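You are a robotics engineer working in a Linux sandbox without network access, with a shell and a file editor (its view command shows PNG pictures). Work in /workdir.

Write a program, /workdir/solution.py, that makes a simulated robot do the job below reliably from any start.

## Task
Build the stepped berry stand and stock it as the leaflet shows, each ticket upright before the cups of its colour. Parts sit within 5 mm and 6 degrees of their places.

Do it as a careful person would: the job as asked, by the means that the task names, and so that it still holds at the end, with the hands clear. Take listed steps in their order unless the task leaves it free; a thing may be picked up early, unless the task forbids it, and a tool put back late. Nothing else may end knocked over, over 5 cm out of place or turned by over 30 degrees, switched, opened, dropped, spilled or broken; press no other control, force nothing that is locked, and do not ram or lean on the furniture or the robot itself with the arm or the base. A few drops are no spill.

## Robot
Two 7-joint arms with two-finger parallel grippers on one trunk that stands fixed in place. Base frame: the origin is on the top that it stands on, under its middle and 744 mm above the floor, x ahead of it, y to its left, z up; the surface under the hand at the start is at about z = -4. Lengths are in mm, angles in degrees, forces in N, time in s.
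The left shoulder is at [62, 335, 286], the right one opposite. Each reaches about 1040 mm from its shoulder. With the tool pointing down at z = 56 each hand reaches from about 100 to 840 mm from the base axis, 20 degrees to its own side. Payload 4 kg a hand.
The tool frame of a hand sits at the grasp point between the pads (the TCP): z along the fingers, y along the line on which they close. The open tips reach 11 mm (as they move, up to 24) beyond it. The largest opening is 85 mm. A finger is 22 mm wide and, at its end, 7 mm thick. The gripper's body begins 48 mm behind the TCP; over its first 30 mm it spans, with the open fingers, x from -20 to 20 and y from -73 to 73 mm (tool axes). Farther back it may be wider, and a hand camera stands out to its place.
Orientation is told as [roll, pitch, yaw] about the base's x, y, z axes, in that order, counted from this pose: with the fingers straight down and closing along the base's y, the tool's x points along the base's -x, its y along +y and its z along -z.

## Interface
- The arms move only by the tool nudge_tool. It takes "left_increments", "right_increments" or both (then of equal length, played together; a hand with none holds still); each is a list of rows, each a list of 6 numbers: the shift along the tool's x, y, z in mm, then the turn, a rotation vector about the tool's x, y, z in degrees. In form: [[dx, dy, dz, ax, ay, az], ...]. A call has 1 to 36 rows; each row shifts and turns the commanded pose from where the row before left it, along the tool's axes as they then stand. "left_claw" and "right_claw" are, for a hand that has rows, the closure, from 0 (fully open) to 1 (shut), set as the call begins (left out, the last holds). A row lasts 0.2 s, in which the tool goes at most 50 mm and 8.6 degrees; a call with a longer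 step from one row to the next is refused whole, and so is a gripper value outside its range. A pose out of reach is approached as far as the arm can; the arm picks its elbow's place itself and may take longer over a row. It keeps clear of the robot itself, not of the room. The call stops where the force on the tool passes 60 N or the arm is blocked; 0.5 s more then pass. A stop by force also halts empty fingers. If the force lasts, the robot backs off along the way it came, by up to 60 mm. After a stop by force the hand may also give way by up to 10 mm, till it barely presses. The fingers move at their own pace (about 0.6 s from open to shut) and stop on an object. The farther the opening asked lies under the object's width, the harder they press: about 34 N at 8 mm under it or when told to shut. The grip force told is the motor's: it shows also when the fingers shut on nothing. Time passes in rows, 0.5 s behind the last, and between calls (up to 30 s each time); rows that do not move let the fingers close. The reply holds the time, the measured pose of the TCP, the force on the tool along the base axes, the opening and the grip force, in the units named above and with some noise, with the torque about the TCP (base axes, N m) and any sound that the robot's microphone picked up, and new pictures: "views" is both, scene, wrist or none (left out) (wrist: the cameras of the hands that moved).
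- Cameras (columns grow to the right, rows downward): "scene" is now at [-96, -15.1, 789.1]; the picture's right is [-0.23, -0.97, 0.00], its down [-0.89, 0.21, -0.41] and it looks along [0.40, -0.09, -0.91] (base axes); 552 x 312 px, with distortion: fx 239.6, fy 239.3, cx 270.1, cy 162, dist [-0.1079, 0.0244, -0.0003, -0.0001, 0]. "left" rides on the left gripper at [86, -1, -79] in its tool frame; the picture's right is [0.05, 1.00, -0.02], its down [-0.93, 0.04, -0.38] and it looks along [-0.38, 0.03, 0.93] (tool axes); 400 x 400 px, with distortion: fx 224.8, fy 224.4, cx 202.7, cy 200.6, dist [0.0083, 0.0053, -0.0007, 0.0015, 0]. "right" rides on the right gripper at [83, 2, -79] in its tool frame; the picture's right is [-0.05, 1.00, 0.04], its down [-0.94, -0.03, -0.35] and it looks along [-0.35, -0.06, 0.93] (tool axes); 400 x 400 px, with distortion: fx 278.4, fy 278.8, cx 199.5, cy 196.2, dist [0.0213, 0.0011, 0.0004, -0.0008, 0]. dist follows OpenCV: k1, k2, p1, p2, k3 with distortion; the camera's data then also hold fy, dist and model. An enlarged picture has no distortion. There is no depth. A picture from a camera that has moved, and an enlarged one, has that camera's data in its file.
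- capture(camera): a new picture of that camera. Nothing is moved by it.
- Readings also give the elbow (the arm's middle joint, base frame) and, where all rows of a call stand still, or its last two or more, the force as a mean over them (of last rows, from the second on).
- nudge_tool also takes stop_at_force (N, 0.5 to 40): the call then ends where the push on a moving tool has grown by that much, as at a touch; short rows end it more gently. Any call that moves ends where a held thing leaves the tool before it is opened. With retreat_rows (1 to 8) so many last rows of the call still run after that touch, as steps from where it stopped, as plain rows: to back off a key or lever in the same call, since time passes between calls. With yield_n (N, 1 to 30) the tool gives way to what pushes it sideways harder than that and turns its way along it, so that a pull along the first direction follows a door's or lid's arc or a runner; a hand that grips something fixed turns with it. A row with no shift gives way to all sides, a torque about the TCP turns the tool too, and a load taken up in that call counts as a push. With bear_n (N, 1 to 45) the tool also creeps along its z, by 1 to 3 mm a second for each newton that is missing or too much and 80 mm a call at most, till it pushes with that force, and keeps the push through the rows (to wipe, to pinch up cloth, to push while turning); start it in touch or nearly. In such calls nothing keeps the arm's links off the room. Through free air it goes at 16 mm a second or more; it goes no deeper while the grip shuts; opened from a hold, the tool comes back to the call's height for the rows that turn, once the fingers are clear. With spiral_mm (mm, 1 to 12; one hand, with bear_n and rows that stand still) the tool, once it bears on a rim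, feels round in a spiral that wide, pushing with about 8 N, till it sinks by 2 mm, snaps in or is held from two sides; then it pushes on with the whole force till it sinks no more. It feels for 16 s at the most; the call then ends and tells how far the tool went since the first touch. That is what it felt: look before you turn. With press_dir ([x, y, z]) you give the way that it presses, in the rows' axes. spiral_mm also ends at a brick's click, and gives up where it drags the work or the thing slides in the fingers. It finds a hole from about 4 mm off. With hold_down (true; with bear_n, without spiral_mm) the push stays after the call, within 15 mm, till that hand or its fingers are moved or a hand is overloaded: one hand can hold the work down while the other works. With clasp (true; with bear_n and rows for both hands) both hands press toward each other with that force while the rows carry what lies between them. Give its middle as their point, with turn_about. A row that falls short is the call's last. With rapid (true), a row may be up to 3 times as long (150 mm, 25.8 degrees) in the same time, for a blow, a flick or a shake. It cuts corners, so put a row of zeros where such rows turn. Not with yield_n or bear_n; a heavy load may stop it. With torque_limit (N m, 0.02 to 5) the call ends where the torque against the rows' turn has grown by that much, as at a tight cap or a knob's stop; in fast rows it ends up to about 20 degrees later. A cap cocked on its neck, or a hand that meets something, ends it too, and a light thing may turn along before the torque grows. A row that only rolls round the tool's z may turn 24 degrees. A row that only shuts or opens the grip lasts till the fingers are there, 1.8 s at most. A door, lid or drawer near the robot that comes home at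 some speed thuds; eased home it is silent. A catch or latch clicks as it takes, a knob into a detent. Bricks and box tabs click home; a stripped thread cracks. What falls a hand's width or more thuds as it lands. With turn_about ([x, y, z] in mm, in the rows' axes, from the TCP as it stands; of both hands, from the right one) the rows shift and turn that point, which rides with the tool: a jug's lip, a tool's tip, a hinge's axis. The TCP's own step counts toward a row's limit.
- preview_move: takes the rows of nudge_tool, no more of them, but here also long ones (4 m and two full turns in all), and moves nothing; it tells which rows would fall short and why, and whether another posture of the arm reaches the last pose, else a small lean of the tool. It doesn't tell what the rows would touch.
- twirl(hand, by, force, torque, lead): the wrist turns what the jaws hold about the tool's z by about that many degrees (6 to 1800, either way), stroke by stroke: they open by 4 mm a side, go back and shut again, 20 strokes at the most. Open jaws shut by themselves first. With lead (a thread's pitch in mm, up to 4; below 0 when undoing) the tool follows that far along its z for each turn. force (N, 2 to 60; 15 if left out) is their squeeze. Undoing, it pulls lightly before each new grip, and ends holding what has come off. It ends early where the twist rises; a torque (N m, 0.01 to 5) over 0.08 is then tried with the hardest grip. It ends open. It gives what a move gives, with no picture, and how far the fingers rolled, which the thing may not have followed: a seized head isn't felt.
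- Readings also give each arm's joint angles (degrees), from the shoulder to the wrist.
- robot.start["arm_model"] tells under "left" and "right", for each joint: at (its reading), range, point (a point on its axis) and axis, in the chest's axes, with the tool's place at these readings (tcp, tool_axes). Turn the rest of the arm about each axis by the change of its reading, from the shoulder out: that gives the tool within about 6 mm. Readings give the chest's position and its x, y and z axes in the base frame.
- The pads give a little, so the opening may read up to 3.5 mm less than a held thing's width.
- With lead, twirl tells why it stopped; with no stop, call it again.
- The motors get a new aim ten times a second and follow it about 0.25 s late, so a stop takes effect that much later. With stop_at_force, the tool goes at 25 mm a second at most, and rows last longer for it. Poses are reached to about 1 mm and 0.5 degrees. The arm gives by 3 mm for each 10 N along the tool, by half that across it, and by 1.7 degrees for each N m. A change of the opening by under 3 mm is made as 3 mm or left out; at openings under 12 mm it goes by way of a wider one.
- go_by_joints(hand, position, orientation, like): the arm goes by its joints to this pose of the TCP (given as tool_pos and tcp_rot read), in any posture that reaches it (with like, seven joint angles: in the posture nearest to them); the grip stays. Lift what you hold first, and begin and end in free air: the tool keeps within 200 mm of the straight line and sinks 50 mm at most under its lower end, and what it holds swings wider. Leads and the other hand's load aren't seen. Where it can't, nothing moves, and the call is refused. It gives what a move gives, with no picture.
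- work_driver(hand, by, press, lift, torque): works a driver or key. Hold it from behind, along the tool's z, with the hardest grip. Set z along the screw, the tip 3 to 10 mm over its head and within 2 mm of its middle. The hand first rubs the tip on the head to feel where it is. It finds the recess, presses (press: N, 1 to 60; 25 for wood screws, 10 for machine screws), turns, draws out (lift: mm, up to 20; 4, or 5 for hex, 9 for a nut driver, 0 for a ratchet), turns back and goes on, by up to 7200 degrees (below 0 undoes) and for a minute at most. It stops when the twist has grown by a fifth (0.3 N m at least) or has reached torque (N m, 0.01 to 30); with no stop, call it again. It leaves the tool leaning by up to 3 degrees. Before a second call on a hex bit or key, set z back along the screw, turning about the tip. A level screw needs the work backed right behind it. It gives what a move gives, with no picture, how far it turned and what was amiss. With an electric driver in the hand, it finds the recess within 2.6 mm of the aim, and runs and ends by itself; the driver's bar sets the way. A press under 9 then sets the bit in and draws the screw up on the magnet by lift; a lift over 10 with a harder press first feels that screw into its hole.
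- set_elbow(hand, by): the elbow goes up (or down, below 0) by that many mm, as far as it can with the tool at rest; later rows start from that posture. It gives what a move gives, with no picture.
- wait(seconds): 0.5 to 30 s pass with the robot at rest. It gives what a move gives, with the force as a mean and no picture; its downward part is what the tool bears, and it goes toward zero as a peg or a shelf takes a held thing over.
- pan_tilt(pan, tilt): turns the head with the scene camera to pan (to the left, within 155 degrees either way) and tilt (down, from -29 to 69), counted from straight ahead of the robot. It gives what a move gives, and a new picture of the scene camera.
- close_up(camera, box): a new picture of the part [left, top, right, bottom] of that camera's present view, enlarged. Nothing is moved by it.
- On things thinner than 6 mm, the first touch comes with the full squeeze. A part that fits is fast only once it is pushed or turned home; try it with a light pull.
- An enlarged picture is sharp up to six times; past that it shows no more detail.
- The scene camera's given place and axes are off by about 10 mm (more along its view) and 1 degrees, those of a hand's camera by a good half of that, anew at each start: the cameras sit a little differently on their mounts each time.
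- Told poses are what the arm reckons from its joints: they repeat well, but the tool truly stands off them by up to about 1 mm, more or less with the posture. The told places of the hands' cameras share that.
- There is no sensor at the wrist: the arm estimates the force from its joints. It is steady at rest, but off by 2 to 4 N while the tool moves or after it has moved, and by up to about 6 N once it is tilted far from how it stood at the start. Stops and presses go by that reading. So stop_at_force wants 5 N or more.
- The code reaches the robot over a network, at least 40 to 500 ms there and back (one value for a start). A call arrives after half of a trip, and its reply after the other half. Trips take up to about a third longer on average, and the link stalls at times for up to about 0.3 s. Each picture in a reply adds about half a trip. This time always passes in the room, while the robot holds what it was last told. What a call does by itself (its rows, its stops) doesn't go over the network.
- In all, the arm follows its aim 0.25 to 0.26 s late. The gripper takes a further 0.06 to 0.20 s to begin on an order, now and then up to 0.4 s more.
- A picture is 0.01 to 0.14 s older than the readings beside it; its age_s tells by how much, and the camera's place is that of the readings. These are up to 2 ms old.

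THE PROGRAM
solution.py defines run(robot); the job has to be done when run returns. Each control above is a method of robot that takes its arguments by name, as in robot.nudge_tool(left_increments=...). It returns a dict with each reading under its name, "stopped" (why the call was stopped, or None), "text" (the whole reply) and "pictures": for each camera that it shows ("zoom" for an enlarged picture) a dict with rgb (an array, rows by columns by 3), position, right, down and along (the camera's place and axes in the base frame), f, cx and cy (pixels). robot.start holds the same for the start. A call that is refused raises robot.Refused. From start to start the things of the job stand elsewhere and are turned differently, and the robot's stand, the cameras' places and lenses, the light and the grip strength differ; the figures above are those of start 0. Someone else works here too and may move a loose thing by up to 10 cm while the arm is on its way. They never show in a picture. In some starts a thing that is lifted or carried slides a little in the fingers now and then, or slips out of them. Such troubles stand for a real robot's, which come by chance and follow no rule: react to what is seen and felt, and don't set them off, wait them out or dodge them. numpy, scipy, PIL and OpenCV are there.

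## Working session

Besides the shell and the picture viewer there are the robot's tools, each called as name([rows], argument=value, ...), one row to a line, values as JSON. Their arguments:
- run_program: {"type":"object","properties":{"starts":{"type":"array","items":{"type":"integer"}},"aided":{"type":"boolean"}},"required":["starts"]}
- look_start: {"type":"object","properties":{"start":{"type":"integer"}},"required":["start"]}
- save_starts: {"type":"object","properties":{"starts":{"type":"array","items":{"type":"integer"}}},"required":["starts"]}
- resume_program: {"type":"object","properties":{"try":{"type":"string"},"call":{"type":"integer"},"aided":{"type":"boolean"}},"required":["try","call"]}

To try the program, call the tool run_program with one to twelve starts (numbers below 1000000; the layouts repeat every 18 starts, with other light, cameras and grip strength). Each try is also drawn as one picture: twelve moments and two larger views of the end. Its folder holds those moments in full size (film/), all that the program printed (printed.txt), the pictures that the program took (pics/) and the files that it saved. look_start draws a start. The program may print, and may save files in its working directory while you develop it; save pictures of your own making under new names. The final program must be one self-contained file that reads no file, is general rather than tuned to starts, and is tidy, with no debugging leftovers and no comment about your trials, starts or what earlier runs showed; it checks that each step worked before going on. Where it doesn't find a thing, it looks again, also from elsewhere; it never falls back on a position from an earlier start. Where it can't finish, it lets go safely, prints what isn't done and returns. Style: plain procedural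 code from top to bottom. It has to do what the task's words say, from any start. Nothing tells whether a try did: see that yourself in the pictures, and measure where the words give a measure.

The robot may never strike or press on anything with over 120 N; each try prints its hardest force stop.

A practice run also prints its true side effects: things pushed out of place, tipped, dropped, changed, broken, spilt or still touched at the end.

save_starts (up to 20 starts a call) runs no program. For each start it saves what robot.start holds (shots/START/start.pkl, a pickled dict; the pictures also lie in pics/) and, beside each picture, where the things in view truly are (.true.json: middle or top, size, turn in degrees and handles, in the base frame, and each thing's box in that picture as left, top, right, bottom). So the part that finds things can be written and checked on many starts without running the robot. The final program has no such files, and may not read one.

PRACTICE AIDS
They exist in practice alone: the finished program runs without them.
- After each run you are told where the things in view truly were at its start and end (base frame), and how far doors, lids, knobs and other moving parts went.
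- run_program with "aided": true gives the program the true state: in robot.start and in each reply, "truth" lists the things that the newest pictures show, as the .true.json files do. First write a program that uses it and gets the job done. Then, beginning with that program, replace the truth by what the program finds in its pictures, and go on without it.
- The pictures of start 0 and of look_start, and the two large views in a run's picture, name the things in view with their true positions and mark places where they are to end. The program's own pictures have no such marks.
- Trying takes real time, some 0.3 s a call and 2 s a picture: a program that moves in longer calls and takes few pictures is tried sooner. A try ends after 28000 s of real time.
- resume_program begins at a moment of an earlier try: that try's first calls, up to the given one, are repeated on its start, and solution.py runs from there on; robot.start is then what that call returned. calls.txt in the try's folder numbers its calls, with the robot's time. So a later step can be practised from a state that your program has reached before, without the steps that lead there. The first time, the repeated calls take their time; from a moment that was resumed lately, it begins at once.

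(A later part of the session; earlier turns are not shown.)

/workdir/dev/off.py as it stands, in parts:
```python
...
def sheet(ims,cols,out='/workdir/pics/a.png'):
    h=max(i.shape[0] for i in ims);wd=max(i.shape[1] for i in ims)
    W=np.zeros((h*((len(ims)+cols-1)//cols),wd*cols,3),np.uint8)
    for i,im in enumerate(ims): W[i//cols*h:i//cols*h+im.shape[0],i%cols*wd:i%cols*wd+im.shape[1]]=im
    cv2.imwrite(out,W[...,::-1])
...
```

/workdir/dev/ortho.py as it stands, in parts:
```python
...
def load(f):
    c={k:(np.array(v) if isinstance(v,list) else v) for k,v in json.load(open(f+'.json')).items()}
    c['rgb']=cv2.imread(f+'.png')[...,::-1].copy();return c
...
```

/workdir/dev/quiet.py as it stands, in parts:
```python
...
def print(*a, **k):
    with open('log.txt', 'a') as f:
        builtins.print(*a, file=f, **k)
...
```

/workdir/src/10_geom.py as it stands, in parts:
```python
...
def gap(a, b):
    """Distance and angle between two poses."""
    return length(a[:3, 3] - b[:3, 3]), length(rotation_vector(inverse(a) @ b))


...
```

```bash
cd /workdir && cat src/20_shapes.py src/25_clear.py src/30_see.py
```

```text
# ---------------------------------------------------------------- shapes of the parts

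def block(low, high, rounding=0.0):
    """A box with rounded edges as one row: axes, middle, half sizes, rounding."""
    low, high = np.asarray(low, float), np.asarray(high, float)
    return np.r_[np.eye(3).ravel(), (low + high) / 2, np.abs(high - low) / 2 - rounding, rounding]


def rod(a, b, radius):
    along = unit(np.subtract(b, a))
    side = unit(np.cross(along, np.eye(3)[np.argmin(np.abs(along))]))
    return np.r_[side, np.cross(along, side), along, np.add(a, b) / 2, 0, 0, length(np.subtract(b, a)) / 2, radius]


def moved(blocks, pose, scale=1.0):
    blocks = np.reshape(blocks, (-1, 16))
    axes = blocks[:, :9].reshape(-1, 3, 3) @ pose[:3, :3].T
    return np.c_[axes.reshape(-1, 9), apply(pose, blocks[:, 9:12] * scale), blocks[:, 12:] * scale]


def within_blocks(points, blocks):
    """Coordinates of points in the axes of each block."""
    axes = blocks[:, :9].reshape(-1, 3, 3)
    local = points @ axes.reshape(-1, 3).T - np.einsum("nij,nj->ni", axes, blocks[:, 9:12]).ravel()
    return local.reshape(*points.shape[:-1], -1, 3)


def oblong(x, y, z, size_x, size_y):
    return np.array([[-1, -1, 0], [1, -1, 0], [1, 1, 0], [-1, 1, 0]]) * [size_x / 2, size_y / 2, 0] + [x, y, z]


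def circle(x, y, z, radius, count=32):
    angle = np.arange(count) * 2 * np.pi / count
    return np.c_[x + radius * np.cos(angle), y + radius * np.sin(angle), np.full(count, z)]


def edge(a, b, inner, outer, tint, spacing):
    """Samples of an edge that shows while the face on its left is seen and the other is not.

    A row holds the place, the edge's direction, the two faces' normals and the colour weights.
    """
    count = max(1, round(length(b - a) / spacing))
    share = (np.arange(count)[:, None] + 1) / (count + 1)
    return np.c_[a + (b - a) * share, np.tile(np.r_[unit(b - a), inner, outer, tint], (count, 1))]


def solid_edges(low, high, tint, spacing, parts="low high wall"):
    """Outline samples of the solid between two rings that run anticlockwise as seen from beyond the second."""
    up = unit(high.mean(0) - low.mean(0))
    walls = unit(np.cross(np.roll(low, -1, 0) - low, high - low))
    rows = []
    for i, wall in enumerate(walls):
        j = (i + 1) % len(walls)
        for part, a, b, other in (("low", low[i], low[j], -up), ("high", high[j], high[i], up),
                                  ("wall", low[j], high[j], walls[j])):
            if part in parts:
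                rows += [edge(a, b, wall, other, tint, spacing), edge(b, a, other, wall, tint, spacing)]
    return np.vstack(rows)


def ring_edges(ring, tint, spacing):
    """Samples of a patch or hole on an upward face."""
    return np.vstack([edge(a, b, Z, -Z, tint, spacing) for a, b in zip(ring, np.roll(ring, -1, 0))])


def plinth_shape():
    p = PLINTH
    edges = [solid_edges(oblong(0, 0, 0, p.length, p.width), oblong(0, 0, p.height, p.length, p.width), WOODEN, 14),
             ring_edges(oblong(0, p.rail_y, p.rail_top, p.rail_length, p.rail_width), BRIGHT, 10)]
    for i in (-1, 1):
        edges.append(ring_edges(oblong(i * p.groove_x, p.groove_y, p.height, p.groove_width, p.groove_length), -BRIGHT, 5))
    for i in (-1, 0, 1):
        edges.append(ring_edges(oblong(i * p.pitch, p.rail_y, p.rail_top, p.slot_length, p.slot_width), -BRIGHT, 6))
    blocks = [block([-p.length / 2, -p.width / 2, 0], [p.length / 2, p.width / 2, p.height]),
              block([-p.rail_length / 2, p.rail_y - p.rail_width / 2, 0],
                    [p.rail_length / 2, p.rail_y + p.rail_width / 2, p.rail_top])]
    return np.vstack(edges), np.array(blocks)


def side_shape():
    s = SIDE
    profile, edges, blocks = [[-1.5 * s.run, 0, 0]], [], []
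    for i in range(3):
        x, top = (i - 1) * s.run, s.low + i * s.rise
        profile += [[x - s.run / 2, 0, top], [x + s.run / 2, 0, top]]
        edges.append(solid_edges(circle(x, 0, top, s.peg_radius, 16), circle(x, 0, top + 0.75 * s.peg_height, s.peg_radius, 16),
                                 WOODEN, 3, "wall"))
        blocks += [block([x - s.run / 2, -s.thickness / 2, 0], [1.5 * s.run, s.thickness / 2, top]),
                   block([x - 2.7, -2.7, top], [x + 2.7, 2.7, top + s.peg_height])]
    profile = np.array(profile + [[1.5 * s.run, 0, 0]])
    edges.append(solid_edges(profile - Y * s.thickness / 2, profile + Y * s.thickness / 2, CHALKY, 4))
    return np.vstack(edges), np.array(blocks)


def tread_shape():
    t = TREAD
    edges = [solid_edges(oblong(0, 0, 0, t.length, t.width), oblong(0, 0, t.height, t.length, t.width), WOODEN, 8)]
    edges += [ring_edges(circle(i * t.pitch, 0, t.height, t.pocket_radius), -BRIGHT, 8) for i in (-1, 0, 1)]
    edges += [ring_edges(circle(i * t.hole_x, 0, t.height, t.hole_radius, 16), -BRIGHT, 8) for i in (-1, 1)]
    return np.vstack(edges), np.array([block([-t.length / 2, -t.width / 2, 0], [t.length / 2, t.width / 2, t.height])])


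def ticket_shape(tint):
    t = TICKET
    edges = solid_edges(oblong(0, 0, 0, t.length, t.thickness), oblong(0, 0, t.height, t.length, t.thickness), tint, 2)
    return edges, np.array([block([-t.length / 2, -t.thickness / 2, 0], [t.length / 2, t.thickness / 2, t.height])])


def cup_shape(tint):
    c = CUP
    collar = circle(0, 0, c.neck, c.rim_radius, 48)
    edges = [solid_edges(circle(0, 0, 0, c.foot_radius), circle(0, 0, c.neck, c.neck_radius), tint, 3, "low wall"),
             solid_edges(collar, circle(0, 0, c.rim, c.rim_radius, 48), BRIGHT, 8, "low high")]
    return np.vstack(edges), np.array([block([-14, -14, c.rim], [14, 14, 0.93 * c.height])])


def new_thing(kind, pose=None, colour=None):
    shape = {"plinth": plinth_shape, "side": side_shape, "tread": tread_shape, "ticket": ticket_shape, "cup": cup_shape}[kind]
    edges, core = shape(COLOURS[colour]) if colour else shape()
    blocks = np.array([rod(8 * Z, (CUP.height - 21) * Z, CUP.rim_radius)]) if kind == "cup" else core
    return SimpleNamespace(kind=kind, colour=colour, name=f"{colour or ''} {kind}".strip(), pose=pose, edges=edges,
                           core=core, blocks=blocks, seat=None)


# ---------------------------------------------------------------- shape of the robot

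def tip_reach(opening):
    """How far the finger tips stand out beyond the tool's middle."""
    return 24 - 57 * (1 - np.sqrt(1 - ((opening / 2 - 6) / 57) ** 2))


def hand_blocks(opening):
    tip, half = tip_reach(opening), opening / 2
    blocks = [block([-20, -67 - opening / 14, -105], [20, 67 + opening / 14, -48], 8),
              block([-38, -40, -200], [38, 40, -96], 20),
              block([-54, -17, -121], [-30, 17, -82]),
              block([64, -17, -116], [103, 17, -78], 8),
              block([36, -48, -170], [81, 48, -136], 6)]
    for sign in (-1, 1):
        blocks += [block([-11, sign * half, tip - 38], [11, sign * (half + 7), tip]),
                   block([-11, sign * half, tip - 40], [11, sign * (half + 13.5), tip - 6]),
                   block([-19.5, sign * (half - 1), -60], [19.5, sign * (half + 35), tip - 38], 7)]
    return np.array(blocks)


def arm_blocks(w, hand):
    arm = w.arms[hand]
    tool, places, _ = (value[0] for value in chain(arm, w.reading[hand + "_joint angles"]))
    bones = [arm.shoulder * [1, 1, 0], arm.shoulder, places[3], places[5], places[6]]
    limbs = [rod(a, b, radius) for a, b, radius in zip(bones, bones[1:], (50, 60, 52, 44))]
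    return np.vstack([limbs, moved(hand_blocks(w.reading[hand + "_width"]), tool)])


def mast_blocks():
    return np.array([block([-50, -50, -60], [50, 50, 34], 20), block([-75, -28, 20], [72, 28, 88], 4),
                     rod([0, 0, 70], [-160, 0, 780], 22), rod([-160, 0, 790], [-110, 0, 790], 75)])


# ---------------------------------------------------------------- clearance

def beads(blocks, size):
    """Balls (place, radius) that cover the surfaces of blocks."""
    found = []
    for b in blocks:
        half = b[12:15] + b[15]
        radius = min(half.min(), max(size, b[15]))
        inner = half - radius
        grid = np.stack(np.meshgrid(*[np.linspace(-h, h, int(np.ceil(2 * h / (1.3 * max(radius, size)))) + 1) for h in inner]),
                        -1).reshape(-1, 3)
        grid = grid[(np.abs(grid) >= inner - 1e-6).any(1)]
        found.append(np.c_[grid @ b[:9].reshape(3, 3) + b[9:12], np.full(len(grid), radius)])
    return np.vstack(found)


def clearance(points, radii, blocks):
    """Least distance of each row of balls from the blocks."""
    least = np.full(len(points), 200.0)
    if not len(points):
        return least
    middles = points.mean(1)
    spans = (length(points - middles[:, None]) + radii).max(1)
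    rough = length(np.maximum(np.abs(within_blocks(middles, blocks)) - blocks[:, 12:15], 0)) - blocks[:, 15]
    for b, near in zip(blocks, rough.T - spans < 60):
        if near.any():
            over = np.abs((points[near] - b[9:12]) @ b[:9].reshape(3, 3).T) - b[12:15]
            away = length(np.maximum(over, 0)) + np.minimum(over.max(-1), 0) - b[15] - radii
            least[near] = np.minimum(least[near], away.min(1))
    return least


def swollen(blocks, by):
    return blocks + np.r_[np.zeros(15), by]


def other_hand(hand):
    return HANDS[hand == "left"]


def surroundings(w, skip=()):
    return np.vstack([block([-400, -1500, -500], [1500, 1500, w.table]), *w.room.values()]
                     + [moved(t.blocks, t.pose, w.scale) for t in w.things
                        if t.pose is not None and not any(t is s for s in skip)])


def own_column(w, hand):
    shoulder = w.arms[hand].shoulder
    return np.array([rod(shoulder * [1, 1, 0], shoulder, 54), rod(shoulder - 40 * Z, shoulder, 72)])


def hand_room(w, hand, tools, balls, skip=()):
    """Clearance of balls that ride on the tool, for each of its poses."""
    blocks = np.vstack([surroundings(w, skip), swollen(arm_blocks(w, other_hand(hand)), 30), own_column(w, hand),
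                        swollen(mast_blocks(), 6)])
    return clearance(apply(tools, balls[:, :3]), balls[:, 3], blocks)


def limb_room(w, hand, joints, skip=()):
    """Clearance of upper arm, forearm and wrist for each posture."""
    _, places, _ = chain(w.arms[hand], joints)
    points = np.concatenate([np.linspace(places[:, a], places[:, b], count, axis=1)[:, first:]
                             for a, b, count, first in ((1, 3, 10, 3), (3, 5, 8, 1), (5, 6, 5, 1))], 1)
    blocks = np.vstack([surroundings(w, skip), swollen(arm_blocks(w, other_hand(hand)), 20), swollen(mast_blocks(), 20)])
    return np.minimum(clearance(points, np.repeat([58, 52, 42], [7, 7, 4]), blocks),
                      clearance(points[:, 12:], 44, own_column(w, hand)))


# ---------------------------------------------------------------- fitting shapes to pictures

def lens(view, correction):
    """Matrix from the base frame to pixels; the correction is shift, turn and change of focal length in percent."""
    focal = view.focal * (1 + correction[6] / 100)
    inner = np.array([[focal, 0, view.middle[0], 0], [0, focal, view.middle[1], 0], [0, 0, 1, 0], [0, 0, 0, 1]])
    return inner @ inverse(view.pose @ twist(correction))


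def lens_of(w, view):
    return lens(view, w.correction[view.camera])


def eye_of(w, view):
    return (view.pose @ twist(w.correction[view.camera]))[:3, 3]


def project(matrix, points):
    seen = apply(matrix, points)
    return seen[..., :2] / np.maximum(seen[..., 2:], 1e-3) - 1e6 * (seen[..., 2:] < 10)


def on_level(w, view, pixels, level):
    """Where the rays through pixels meet a level plane."""
    pixels, eye = np.asarray(pixels, float), eye_of(w, view)
    rays = apply(inverse(lens_of(w, view)), np.concatenate([pixels, np.ones_like(pixels[..., :1])], -1)) - eye
    return eye + rays * (level - eye[2]) / np.minimum(rays[..., 2:], -1e-3)


def in_picture(view, pixels, border=3):
    return ((pixels > border) & (pixels < np.array(view.image.shape[1::-1]) - 1 - border)).all(-1)


def sample(image, pixels):
    flat = np.clip(pixels, -9, 9999).astype(np.float32).reshape(-1, 2)
    padded = np.resize(flat, (len(flat) // 1024 + 1, 1024, 2))
    values = cv2.remap(image, padded, None, cv2.INTER_LINEAR, borderMode=cv2.BORDER_REPLICATE)
    return values.reshape(-1, *image.shape[2:])[:len(flat)].reshape(*pixels.shape[:-1], *image.shape[2:])


def hidden(points, eye, blocks, margin):
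    """Which points have a block between them and the eye."""
    if not len(points) or not len(blocks):
        return np.zeros(len(points), bool)
    start = within_blocks(points, blocks)
    way = within_blocks(eye, blocks) - start + 1e-9
    half = blocks[:, 12:15] + blocks[:, 15:] + margin
    a, b = (-half - start) / way, (half - start) / way
    return (np.maximum(np.minimum(a, b).max(-1), 0) < np.minimum(np.maximum(a, b).min(-1), 0.9)).any(-1)


def sized(pose, scale):
    return pose @ np.diag([scale, scale, scale, 1.0])


def visible_edges(w, view, thing, pose):
    """The thing's edge samples that the view should show."""
    eye, placed = eye_of(w, view), sized(pose, w.scale)
    own_eye = apply(inverse(placed), eye)
    toward = unit(own_eye - thing.edges[:, :3])
    edges = thing.edges[((toward * thing.edges[:, 6:9]).sum(1) > 0) & ((toward * thing.edges[:, 9:12]).sum(1) <= 0)
                        & (np.abs((toward * thing.edges[:, 3:6]).sum(1)) < 0.96)]
    edges = edges[in_picture(view, project(lens_of(w, view) @ placed, edges[:, :3]))]
    others = [moved(other.blocks, other.pose, w.scale) for other in w.things if other is not thing and other.pose is not None]
    points = apply(placed, edges[:, :3])
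    return edges[~(hidden(edges[:, :3], own_eye, thing.core, -0.15) | hidden(points, eye, view.robot, 1.5)
                   | hidden(points, eye, np.vstack([np.empty((0, 16))] + others), -0.3))]


def edge_pixels(matrix, edges):
    """Pixels of edge samples and the directions from them into their faces."""
    pixels = project(matrix, edges[:, :3])
    along = unit(project(matrix, edges[:, :3] + 0.2 * edges[:, 3:6]) - pixels)
    return pixels, along[..., ::-1] * [1, -1]


def find_steps(view, pixels, inward, tints, reach):
    """Offset and strength of the colour step nearest to each expected edge point."""
    offsets = np.arange(-reach - 3, reach + 3.01, 0.5)
    sideways = inward[:, None, None, ::-1] * [1, -1] * np.array([-1.5, -0.5, 0.5, 1.5])[:, None]
    colours = sample(view.image, pixels[:, None, None] + inward[:, None, None] * offsets[:, None, None] + sideways).mean(2)
    slope = ndimage.gaussian_filter1d((colours * tints[:, None]).sum(-1), 1.8, axis=1, order=1) * 2
    slope /= colours.mean((1, 2))[:, None] + 15
    before, middle, after = slope[:, 4:-6], slope[:, 5:-5], slope[:, 6:-4]
    peaks = np.where((middle >= before) & (middle > after), np.maximum(middle, 0), 0)
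    best = np.arange(len(pixels)), np.argmax(peaks / (1 + (offsets[5:-5] / reach) ** 2), 1)
    fine = 0.25 * (after[best] - before[best]) / np.maximum(2 * middle[best] - before[best] - after[best], 1e-9)
    return offsets[5:-5][best[1]] + np.clip(fine, -0.25, 0.25), peaks[best]


def fit(sights, matrices, spread, reaches):
    """Finds the unknowns that lay edge samples on the pictures' edges.

    sights pairs views with samples, matrices(unknowns) gives each pair's projection and spread says how far
    the unknowns may stray from zero. Returns them, their uncertainty and the share of samples found per pair.
    """
    spread = np.asarray(spread, float)
    values = np.zeros(len(spread))
    for reach in reaches:
        found, weights = [], []
        for (view, edges), matrix in zip(sights, matrices(values)):
            pixels, inward = edge_pixels(matrix, edges)
            offset, strength = find_steps(view, pixels, inward, edges[:, 12:], reach)
            found.append((edges[:, :3], pixels + inward * offset[:, None], inward))
            weights.append(np.clip((strength - 0.008) / 0.05, 0, 1))
        weights = np.concatenate(weights)

        def misses(unknowns):
            return np.concatenate([((project(matrix, points) - pixels) * inward).sum(1)
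                                   for (points, pixels, inward), matrix in zip(found, matrices(unknowns))])

        miss = misses(values)
        rates = np.stack([misses(values + 0.001 * step) - miss for step in np.diag(spread)], 1) / 0.001
        for tolerance in reach * np.array([0.8, 0.5, 0.3, 0.25]):
            weighted = rates.T * (weights / (1 + (miss / tolerance) ** 2) ** 2 / (3 * tolerance) ** 2)
            doubt = np.linalg.inv(weighted @ rates + np.eye(len(spread)))
            step = -doubt @ (weighted @ miss + values / spread)
            values, miss = values + step * spread, miss + rates @ step
    good = np.split((np.abs(miss) < 1.2) & (weights > 0.1), np.cumsum([len(edges) for _, edges in sights])[:-1])
    return values, np.sqrt(np.diag(doubt)) * spread, np.array([hits.mean() for hits in good])
```

```bash
cd /workdir && cat src/40_act.py src/80_world.py dev/off.py dev/t3.py dev/quiet.py dev/build.sh; nproc; free -g
```

```text
# ---------------------------------------------------------------- moving

def call(w, control, **arguments):
    try:
        reply = getattr(w.robot, control)(**arguments)
    except w.robot.Refused as refusal:
        raise Trouble(f"{control} was refused: {refusal}") from None
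    if "left_tool_pos" in reply:
        w.reading = reply
    return reply


def tool_of(w, hand):
    roll, pitch, yaw = w.reading[hand + "_tcp_rot"]
    return shift(*w.reading[hand + "_tool_pos"]) @ turn(Z, yaw) @ turn(Y, pitch) @ turn(X, roll) @ DOWN


def joints_of(w, hand):
    return np.array(w.reading[hand + "_joint angles"])


def nudge(w, hand, rows, opening=None, **options):
    if opening is not None:
        options[hand + "_claw"] = float(np.clip(1 - opening / 85, 0, 1))
    return call(w, "nudge_tool", **{hand + "_increments": np.asarray(rows, float).tolist()}, **options)


def set_fingers(w, hand, opening):
    return nudge(w, hand, np.zeros((3, 6)), opening)[hand + "_width"]


def rows_between(start, goal, pace):
    distance, angle = gap(start, goal)
    count = min(34, int(max(distance / pace, angle / min(8.0, pace))) + 1)
    poses = np.array([between(start, goal, i / count) for i in range(count + 1)])
    steps = inverse(poses[:-1]) @ poses[1:]
    return np.c_[steps[:, :3, 3], rotation_vector(steps)]


def glide(w, hand, goal, pace=25, opening=None):
    """Moves the tool along a straight line and lets it settle."""
    reply = nudge(w, hand, np.vstack([rows_between(tool_of(w, hand), goal, pace), np.zeros((1, 6))]), opening)
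    distance, angle = gap(tool_of(w, hand), goal)
    if reply["stopped"] or distance > 8 or angle > 3:
        raise Trouble(reply["stopped"] or f"the {hand} hand fell short")


def carried_balls(w, hand):
    blocks = hand_blocks(w.reading[hand + "_width"])
    if w.held[hand]:
        blocks = np.vstack([blocks, moved(w.held[hand].blocks, w.hold[hand], w.scale)])
    return beads(blocks, 14)


def posture_room(w, hand, joints):
    """Clearance of the whole arm with its load; the limbs need more of it than the hand."""
    skip = [w.held[hand]]
    return np.minimum(hand_room(w, hand, chain(w.arms[hand], joints)[0], carried_balls(w, hand), skip),
                      limb_room(w, hand, joints, skip) - 5)


def route(w, hand, goal):
    """Postures to pass on a clear way to the goal posture."""
    arm, start = w.arms[hand], joints_of(w, hand)
    ends = np.array([start, goal])
    end_tools, end_room = chain(arm, ends)[0], np.minimum(posture_room(w, hand, ends), 25)
    nodes = [ends]
    for way in (np.array([Z, Z]), unit(Z - 2 * end_tools[:, :3, 2])):
        joints = ends
        for rise in (50, 100, 150, 200):
            tools = end_tools.copy()
            tools[:, :3, 3] += rise * way
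            joints, reached = follow(arm, joints, tools)
            nodes.append(joints[reached])
    for share in (0, 0.33, 0.67, 1):
        first, *_, last = start + (goal - start) * share
        nodes += [[[first * keep, lean, 0, bend, 0, 180 - lean - bend, last]]
                  for keep in (1, 0.6) for lean, bend in ((-12, 115), (8, 100), (3, 86), (25, 70))]
    nodes.append((start + goal) / 2 + w.random.normal(size=(40, 7)) * [30, 20, 30, 20, 20, 25, 40] + [0, -10, 0, -10, 0, 10, 0])
    nodes = np.vstack(nodes)
    nodes = nodes[(np.arange(len(nodes)) < 2) | (joint_room(arm, nodes) > 3) & (posture_room(w, hand, nodes) > end_room.min() - 2)]
    costs = np.abs(nodes[:, None] - nodes).max(-1) + 0.3 * length(nodes[:, None] - nodes) + 25
    checked = set()
    for _ in range(400):
        before = dijkstra(costs, indices=1, return_predecessors=True)[1]
        if before[0] < 0:
            break
        path = [0]
        while path[-1] != 1:
            path.append(before[path[-1]])
        legs = [leg for leg in zip(path, path[1:]) if leg not in checked]
        if not legs:
            return nodes[path[1:]]
        for a, b in legs:
            joints = np.linspace(nodes[a], nodes[b], int(costs[a, b] / 3))
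            tools = chain(arm, joints)[0]
            away = length(tools[:, None, :3, 3] - end_tools[:, :3, 3])
            checked.add((a, b))
            if (posture_room(w, hand, joints) < np.minimum((end_room - 3 + away / 10).min(1), 22)).any():
                costs[a, b] = costs[b, a] = np.inf
    raise Trouble(f"no clear way for the {hand} arm")


def travel(w, hand, goal):
    """Takes the arm to a posture."""
    if np.abs(joints_of(w, hand) - goal).max() < 1:
        return
    for joints in route(w, hand, goal):
        tool = chain(w.arms[hand], joints)[0][0]
        reply = call(w, "go_by_joints", hand=hand, position=tool[:3, 3].tolist(), like=joints.tolist(),
                     orientation=Rotation.from_matrix((tool @ DOWN)[:3, :3]).as_euler("xyz", degrees=True).tolist())
        if reply["stopped"] or gap(tool_of(w, hand), tool)[0] > 10:
            raise Trouble(reply["stopped"] or f"the {hand} arm fell short")
    call(w, "wait", seconds=0.5)


def best_postures(w, hand, paths, skip=()):
    """For each row of tool poses, the best posture in which to begin it and its cost (infinite if there is none)."""
    arm, swivels = w.arms[hand], np.array([0, 14, -14, 28, -28, 44, -44, 60, -60, 80, -80])
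    poses = np.repeat(paths, len(swivels), 0)
    first, usable = postures(arm, poses[:, 0], np.tile(swivels, len(paths)))
    cost = np.where(usable, np.tile((swivels / 60) ** 2, len(paths)), np.inf)
    joints, worst = first.copy(), np.zeros(len(first))
    for i in range(paths.shape[1]):
        alive = np.flatnonzero(np.isfinite(cost))
        if not len(alive):
            break
        joints[alive], reached = follow(arm, joints[alive], poses[alive, i])
        slack, room = joint_room(arm, joints[alive]), limb_room(w, hand, joints[alive], skip)
        cost[alive[~reached | (slack < 3) | (room < 12)]] = np.inf
        strain = (np.maximum(1 - slack / 16, 0) ** 2 + np.maximum(1 - room / 50, 0) ** 2
                  + 0.3 * np.maximum(1 - np.abs(joints[alive, 5]) / 20, 0) ** 2)
        worst[alive] = np.maximum(worst[alive], 5 * strain)
    cost = (cost + worst).reshape(len(paths), -1)
    return first.reshape(len(paths), -1, 7)[np.arange(len(paths)), cost.argmin(1)], cost.min(1)


def visit(w, hand, tools, costs=0.0):
    """Takes the tool to whichever of the poses suits the arm best."""
    joints, strain = best_postures(w, hand, tools[:, None], [w.held[hand]])
    strain += costs + np.abs(joints - joints_of(w, hand)).max(1) / 200
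    strain[hand_room(w, hand, tools, carried_balls(w, hand), [w.held[hand]]) < 22] = np.inf
    if not np.isfinite(strain.min()):
        raise Trouble(f"the {hand} hand cannot get there")
    travel(w, hand, joints[strain.argmin()])


def park(w, hand):
    if gap(tool_of(w, hand), chain(w.arms[hand], PARKED)[0][0]) > (3, 0) or abs(joints_of(w, hand)[6]) > 20:
        travel(w, hand, PARKED)


# ---------------------------------------------------------------- taking pictures

def camera_pose(picture):
    pose = shift(*picture["position"])
    pose[:3, :3] = Rotation.from_matrix(np.c_[picture["right"], picture["down"], picture["along"]]).as_matrix()
    return pose


def snap(w, camera, box=None):
    """An undistorted view, white balanced, with the robot's shape at that moment."""
    height, width = w.robot.start["pictures"][camera]["rgb"].shape[:2]
    box = [0, 0, width, height] if box is None else [int(value) for value in box]
    picture = call(w, "close_up", camera=camera, box=box)["pictures"]["zoom"]
    return SimpleNamespace(camera=camera, pose=camera_pose(picture), focal=picture["f"],
                           middle=np.array([picture["cx"], picture["cy"]]),
                           image=(picture["rgb"] * w.balance[camera]).astype(np.float32),
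                           robot=np.vstack([arm_blocks(w, "left"), arm_blocks(w, "right"), mast_blocks()]))


def snap_at(w, camera, points):
    """An enlarged view that frames the points as far as the camera sees them."""
    data = w.robot.start["pictures"][camera]
    pose = w.head if camera == "scene" else tool_of(w, camera) @ w.mount[camera]
    seen = apply(inverse(pose @ twist(w.correction[camera])), points)
    flat = np.clip(seen[:, :2] / np.maximum(seen[:, 2:], 1), -1.5, 1.5)
    radius = (flat ** 2).sum(1, keepdims=True)
    size = np.array(data["rgb"].shape[1::-1])
    first, second = data.get("dist", (0, 0))[:2]
    pixels = np.clip(flat * (1 + first * radius + second * radius ** 2) * data["f"] + [data["cx"], data["cy"]], 0, size)
    span = size * np.clip((np.ptp(pixels, axis=0) / size).max(), 0.22, 1)
    corner = np.clip((pixels.min(0) + pixels.max(0) - span) / 2, 0, size - span)
    return snap(w, camera, np.r_[corner, corner + span])


def turn_head(w, pan, tilt):
    w.head = camera_pose(call(w, "pan_tilt", pan=float(pan), tilt=float(tilt))["pictures"]["scene"])


def new_world(robot):
    start = robot.start
    cameras = HANDS + ("scene",)
    w = SimpleNamespace(robot=robot, reading=start, arms={hand: read_arm(start, hand) for hand in HANDS},
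                        head=camera_pose(start["pictures"]["scene"]), correction={c: np.zeros(7) for c in cameras},
                        balance={c: np.ones(3) for c in cameras}, held=dict.fromkeys(HANDS), hold={}, things=[], room={},
                        table=-4.0, scale=1.0, random=np.random.default_rng(0))
    w.mount = {hand: inverse(tool_of(w, hand)) @ camera_pose(start["pictures"][hand]) for hand in HANDS}
    return w


import sys,pickle;sys.path.insert(0,'/workdir')
import solution as S
from solution import *
np.set_printoptions(precision=2,suppress=True,linewidth=200)
def world(st):
    return SimpleNamespace(reading=st,arms={h:read_arm(st,h) for h in HANDS},correction={c:np.zeros(7) for c in HANDS+('scene',)},scale=1.0,things=[])
def mkview(w,p):
    P=shift(*p['position']);P[:3,:3]=Rotation.from_matrix(np.array([p['right'],p['down'],p['along']]).T).as_matrix()
    w.reading=p['read']
    return SimpleNamespace(camera=p['cam'],pose=P,focal=p['f'],middle=np.array([p['cx'],p['cy']]),image=p['rgb'].astype(np.float32),robot=np.vstack([arm_blocks(w,h) for h in HANDS]+[mast_blocks()]))
def draw(w,v,things,k=2):
    im=cv2.resize(np.clip(v.image,0,255).astype(np.uint8),None,fx=k,fy=k,interpolation=cv2.INTER_CUBIC)
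    for t in things:
        e=visible_edges(w,v,t,t.pose)
        for u in project(lens_of(w,v)@sized(t.pose,w.scale),e[:,:3]):
            cv2.circle(im,tuple(int(round(x)) for x in ((u+.5)*k-.5)*8),7,(0,255,255),-1,cv2.LINE_AA,3)
    return im
def sheet(ims,cols,out='/workdir/pics/a.png'):
    h=max(i.shape[0] for i in ims);wd=max(i.shape[1] for i in ims)
    W=np.zeros((h*((len(ims)+cols-1)//cols),wd*cols,3),np.uint8)
    for i,im in enumerate(ims): W[i//cols*h:i//cols*h+im.shape[0],i%cols*wd:i%cols*wd+im.shape[1]]=im
    cv2.imwrite(out,W[...,::-1])
COL={'cran':'red','blue':'blue','goos':'green'}
def from_truth(t):
    k=t['name'].split()[-1]
    return new_thing(k,shift(*t['centre'][:2],t['foot_top_z'][0])@turn(Z,t['yaw']),COL.get(t['name'][:4]))
def flat(x): return twist([x[0],x[1],x[2],0,0,x[3]])
import pickle
def run(robot):
    w=new_world(robot);D={}
    for h in HANDS: park(w,h)
    turn_head(w,0,42); D['far']=[snap(w,'scene',[110,60,442,252])]
    turn_head(w,0,64)
    D['whole']=[snap(w,'scene')]
    D['tiles']=[snap(w,'scene',[x,y,x+200,y+114]) for y in (0,99,198) for x in (0,176,352)]
    for h,s in (('left',1),('right',-1)):
        D[h]=[snap(w,h)]
        travel(w,h,PARKED+[0,0,0,0,0,0,60]); D[h].append(snap(w,h))
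    pickle.dump((robot.start,D),open('data.pkl','wb'))
    h='left'
    ref=D[h][-1].pose@inverse(w.mount[h]); acc=np.eye(4)
    for row in ([0]*6,[0]*6,[.3,0,0,0,0,0],[0,.3,0,0,0,0],[0,0,0,0,0,.2],[0,-.6,0,0,0,0],[0,30,0,0,0,0],[0,0,20,0,0,0],[0,-30,0,0,0,0],[0]*6):
        r=nudge(w,h,[row,[0]*6]);acc=acc@twist(row)
        e=inverse(ref@acc)@tool_of(w,h);v=snap(w,h);e2=inverse(ref@acc)@v.pose@inverse(w.mount[h])
        call(w,'wait',seconds=1);v=snap(w,h);e3=inverse(ref@acc)@v.pose@inverse(w.mount[h])
        print(row,*[np.r_[a[:3,3],rotation_vector(a)] for a in (e,e2,e3)],w.reading['left_wrist_force'])
import builtins
def print(*a, **k):
    with open('log.txt', 'a') as f:
        builtins.print(*a, file=f, **k)
np.set_printoptions(precision=2, suppress=True, linewidth=200)
#!/bin/bash
cd /workdir
cat src/*.py "$@" > solution.py
python3 -m py_compile solution.py
2
               total        used        free      shared  buff/cache   available
Mem:               3           0           3           0           0           3
Swap:              0           0           0
```

```bash
cd /workdir && cat > dev/v0.py <<'E'
import sys;sys.path.insert(0,'/workdir/dev')
from off import *
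for s in sys.argv[1:]:
    st,D=pickle.load(open(f'/workdir/runs/007_start{s}/data.pkl','rb'))
    for k,v in D.items(): print(k,[(x.image.shape,round(x.focal),x.middle) for x in v])
    print(st.keys()); print(st['truth'][:3])
    u=lambda v:np.clip(v.image,0,255).astype(np.uint8)
    sheet([u(D['far'][0]),u(D['whole'][0])]+[u(v) for v in D['left']+D['right']],3)
    sheet([u(v) for v in D['tiles']],3,'/workdir/pics/b.png')
E
python3 dev/v0.py 1
```

```text
(no output)
```

View /workdir/pics/a.png

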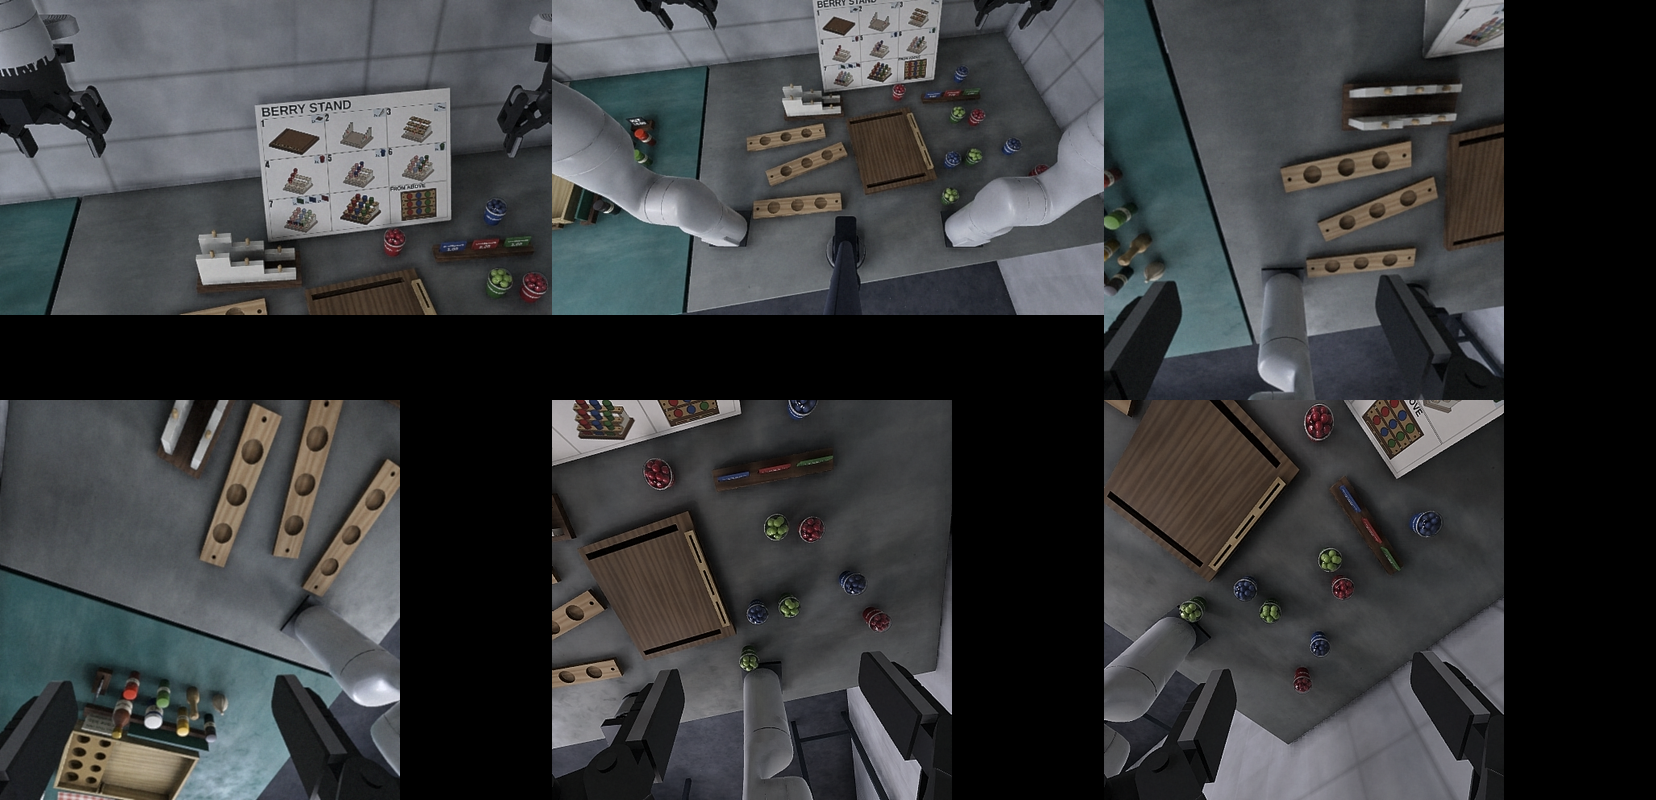

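View /workdir/pics/b.png

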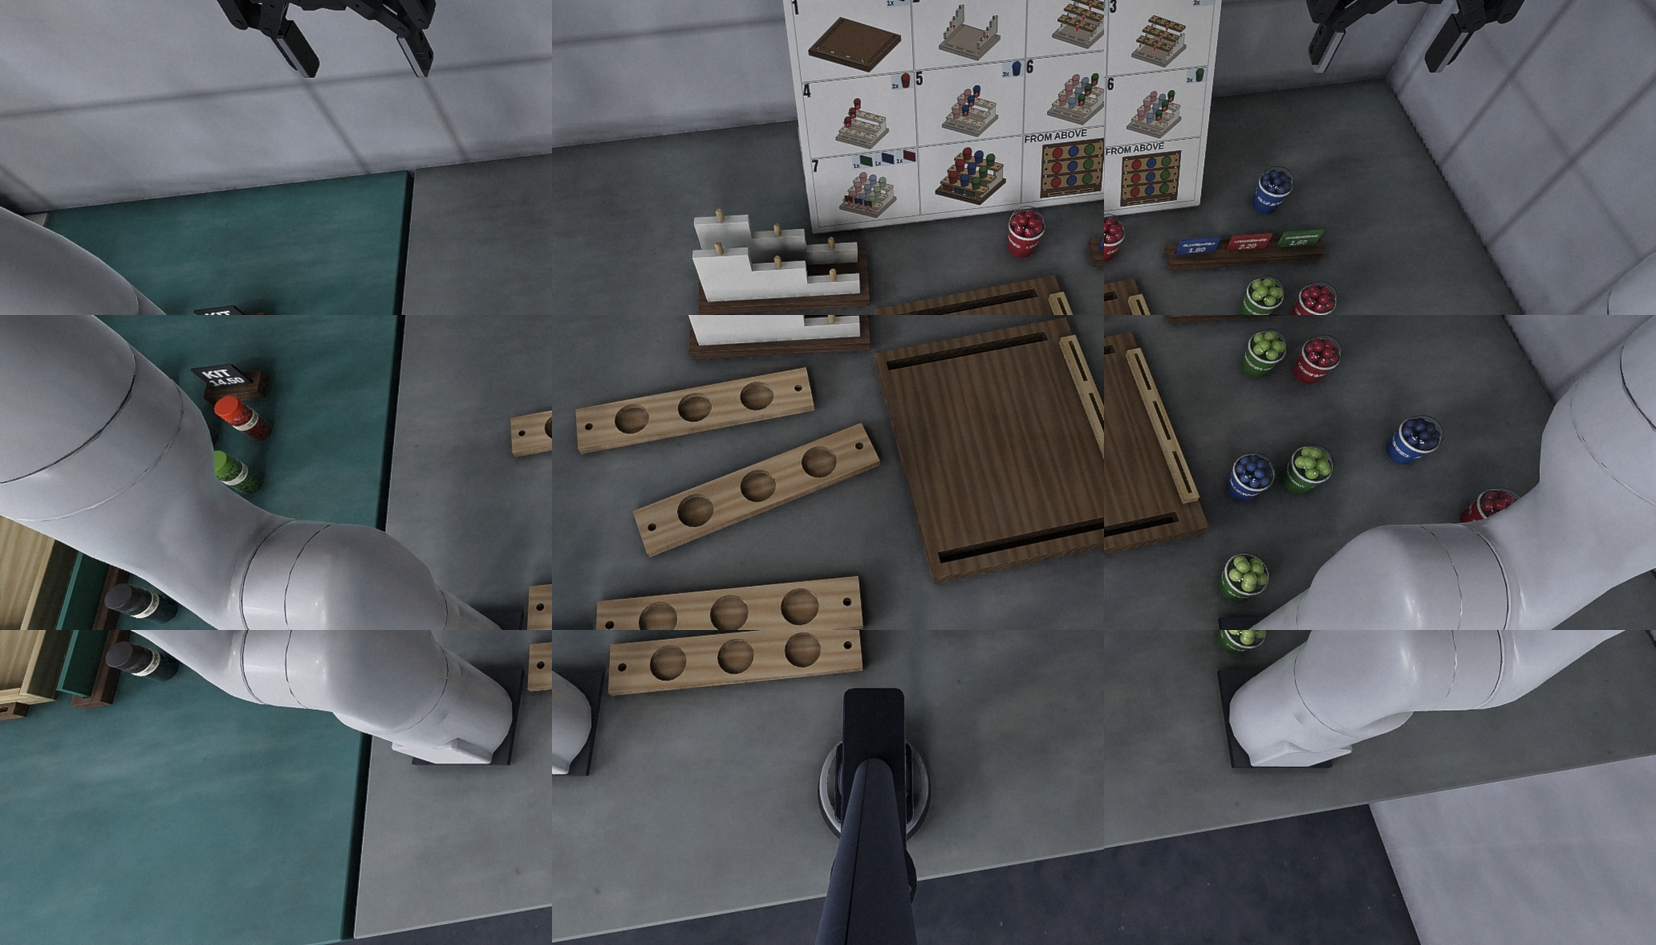

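```bash
cd /workdir && dev/build.sh && cat > dev/v1.py <<'E'
import sys;sys.path.insert(0,'/workdir/dev')
from off import *
st,D=pickle.load(open(f'/workdir/runs/007_start1/data.pkl','rb'))
for v in D['tiles']+D['whole']+D['left']: print(v.image.shape,round(v.focal),v.middle,gap(v.pose,D['whole'][0].pose))
print(list(st.keys()))
for t in st['truth']: print(t)
import json,glob
print(open(glob.glob('/workdir/shots/1/pics/*scene.true.json')[0]).read()[:600])
E
python3 dev/v1.py; ls runs/007_start1 runs/007_start1/pics | head -40
```

```text
(315, 552, 3) 707 [771.8 406.1] (np.float64(0.0), np.float64(1.2963982919720389e-15))
(315, 552, 3) 768 [322.4 413.2] (np.float64(0.0), np.float64(1.2963982919720389e-15))
(315, 552, 3) 717 [-138.4  407.2] (np.float64(0.0), np.float64(1.2963982919720389e-15))
(315, 552, 3) 712 [772.8 150.6] (np.float64(0.0), np.float64(1.2963982919720389e-15))
(315, 552, 3) 812 [323.2 148.7] (np.float64(0.0), np.float64(1.2963982919720389e-15))
(315, 552, 3) 739 [-145.7  150. ] (np.float64(0.0), np.float64(1.2963982919720389e-15))
(315, 552, 3) 711 [ 772.9 -105.8] (np.float64(0.0), np.float64(1.2963982919720389e-15))
(315, 552, 3) 771 [ 322.3 -115.6] (np.float64(0.0), np.float64(1.2963982919720389e-15))
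(315, 552, 3) 725 [-141.7 -109.1] (np.float64(0.0), np.float64(1.2963982919720389e-15))
(315, 552, 3) 269 [293.8 155.2] (np.float64(0.0), np.float64(1.2963982919720389e-15))
(400, 400, 3) 243 [196.1 203.7] (np.float64(735.7586085123299), np.float64(49.102321017624476))
(400, 400, 3) 243 [196.1 203.7] (np.float64(677.972993562428), np.float64(76.1414730057695))
['stopped', 'text', 'clock', 'left_tool_pos', 'left_tcp_rot', 'left_wrist_force', 'left_moment', 'left_width', 'left_grip_force', 'left_joint angles', 'left_elbow', 'right_tool_pos', 'right_tcp_rot', 'right_wrist_force', 'right_moment', 'right_width', 'right_grip_force', 'right_joint angles', 'right_elbow', 'chest position', 'chest axes', 'head pan, tilt', 'truth', 'pictures', 'arm_model']
{'name': 'grooved plinth', 'centre': [323.0, -140.0, 7.0], 'size': [274.0, 228.0, 32.0], 'yaw': 13.0, 'tilt': 0, 'foot_top_z': [-9.0, 23.0]}
{'name': 'stepped side', 'centre': [459.0, 112.0, 51.0], 'size': [187.0, 11.0, 112.0], 'yaw': 94.0, 'tilt': 0, 'foot_top_z': [-5.0, 106.0]}
{'name': 'stepped side', 'centre': [506.0, 116.0, 51.0], 'size': [187.0, 11.0, 112.0], 'yaw': 94.0, 'tilt': 0, 'foot_top_z': [-5.0, 106.0]}
{'name': 'cup tread', 'centre': [131.0, 145.0, -3.0], 'size': [261.0, 51.0, 12.0], 'yaw': -84.0, 'tilt': 0, 'foot_top_z': [-9.0, 3.0]}
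{'name': 'cup tread', 'centre': [270.0, 125.0, -3.0], 'size': [261.0, 51.0, 12.0], 'yaw': -66.0, 'tilt': 0, 'foot_top_z': [-9.0, 3.0]}
{'name': 'cup tread', 'centre': [366.0, 202.0, -3.0], 'size': [261.0, 51.0, 12.0], 'yaw': -78.0, 'tilt': 0, 'foot_top_z': [-9.0, 3.0]}
{'name': 'cranberry cup', 'centre': [541.0, -188.0, 22.0], 'size': [45.0, 44.0, 62.0], 'yaw': 81.0, 'tilt': 0, 'foot_top_z': [-9.0, 53.0]}
{'name': 'cranberry cup', 'centre': [433.0, -444.0, 22.0], 'size': [45.0, 44.0, 62.0], 'yaw': 171.0, 'tilt': 0, 'foot_top_z': [-9.0, 53.0]}
{'name': 'cranberry cup', 'centre': [228.0, -596.0, 22.0], 'size': [45.0, 44.0, 62.0], 'yaw': -173.0, 'tilt': 0, 'foot_top_z': [-9.0, 53.0]}
{'name': 'cranberry ticket', 'centre': [536.0, -380.0, 14.0], 'size': [53.0, 4.0, 38.0], 'yaw': -85.0, 'tilt': 0, 'foot_top_z': [-5.0, 33.0]}
{'name': 'blueberry cup', 'centre': [272.0, -333.0, 22.0], 'size': [45.0, 44.0, 62.0], 'yaw': 169.0, 'tilt': 0, 'foot_top_z': [-9.0, 53.0]}
{'name': 'blueberry cup', 'centre': [320.0, -533.0, 22.0], 'size': [45.0, 44.0, 62.0], 'yaw': -99.0, 'tilt': 0, 'foot_top_z': [-9.0, 53.0]}
{'name': 'blueberry cup', 'centre': [625.0, -427.0, 22.0], 'size': [45.0, 44.0, 62.0], 'yaw': 10.0, 'tilt': 0, 'foot_top_z': [-9.0, 53.0]}
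{'name': 'blueberry ticket', 'centre': [530.0, -310.0, 14.0], 'size': [53.0, 4.0, 38.0], 'yaw': 95.0, 'tilt': 0, 'foot_top_z': [-5.0, 33.0]}
{'name': 'gooseberry cup', 'centre': [442.0, -379.0, 22.0], 'size': [45.0, 44.0, 62.0], 'yaw': -29.0, 'tilt': 0, 'foot_top_z': [-9.0, 53.0]}
{'name': 'gooseberry cup', 'centre': [282.0, -401.0, 22.0], 'size': [45.0, 44.0, 62.0], 'yaw': 88.0, 'tilt': 0, 'foot_top_z': [-9.0, 53.0]}
{"time_s": 0.0, "things": [{"name": "grooved plinth", "centre": [323.0, -140.0, 7.0], "size": [274.0, 228.0, 32.0], "yaw": 13.0, "tilt": 0, "foot_top_z": [-9.0, 23.0], "box": [233, 99, 345, 205]}, {"name": "stepped side", "centre": [459.0, 112.0, 51.0], "size": [187.0, 11.0, 112.0], "yaw": 94.0, "tilt": 0, "foot_top_z": [-5.0, 106.0], "box": [156, 118, 225, 145]}, {"name": "stepped side", "centre": [506.0, 116.0, 51.0], "size": [187.0, 11.0, 112.0], "yaw": 94.0, "tilt": 0, "foot_top_z": [-5.0, 106.0], "box": [153, 105, 221, 125]}, {"name": "cup tread", "centre": [131.0, 145.0, -3.0], "size": [
runs/007_start1:
calls.txt
data.pkl
film
film.png
log.txt
pics
printed.txt
solution.py

runs/007_start1/pics:
000_left.json
000_left.png
000_right.json
000_right.png
000_scene.json
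000_scene.png
007_scene.json
007_scene.png
008_zoom.json
008_zoom.png
009_scene.json
009_scene.png
010_zoom.json
010_zoom.png
011_zoom.json
011_zoom.png
012_zoom.json
012_zoom.png
013_zoom.json
013_zoom.png
014_zoom.json
014_zoom.png
015_zoom.json
015_zoom.png
016_zoom.json
016_zoom.png
017_zoom.json
017_zoom.png
018_zoom.json
```

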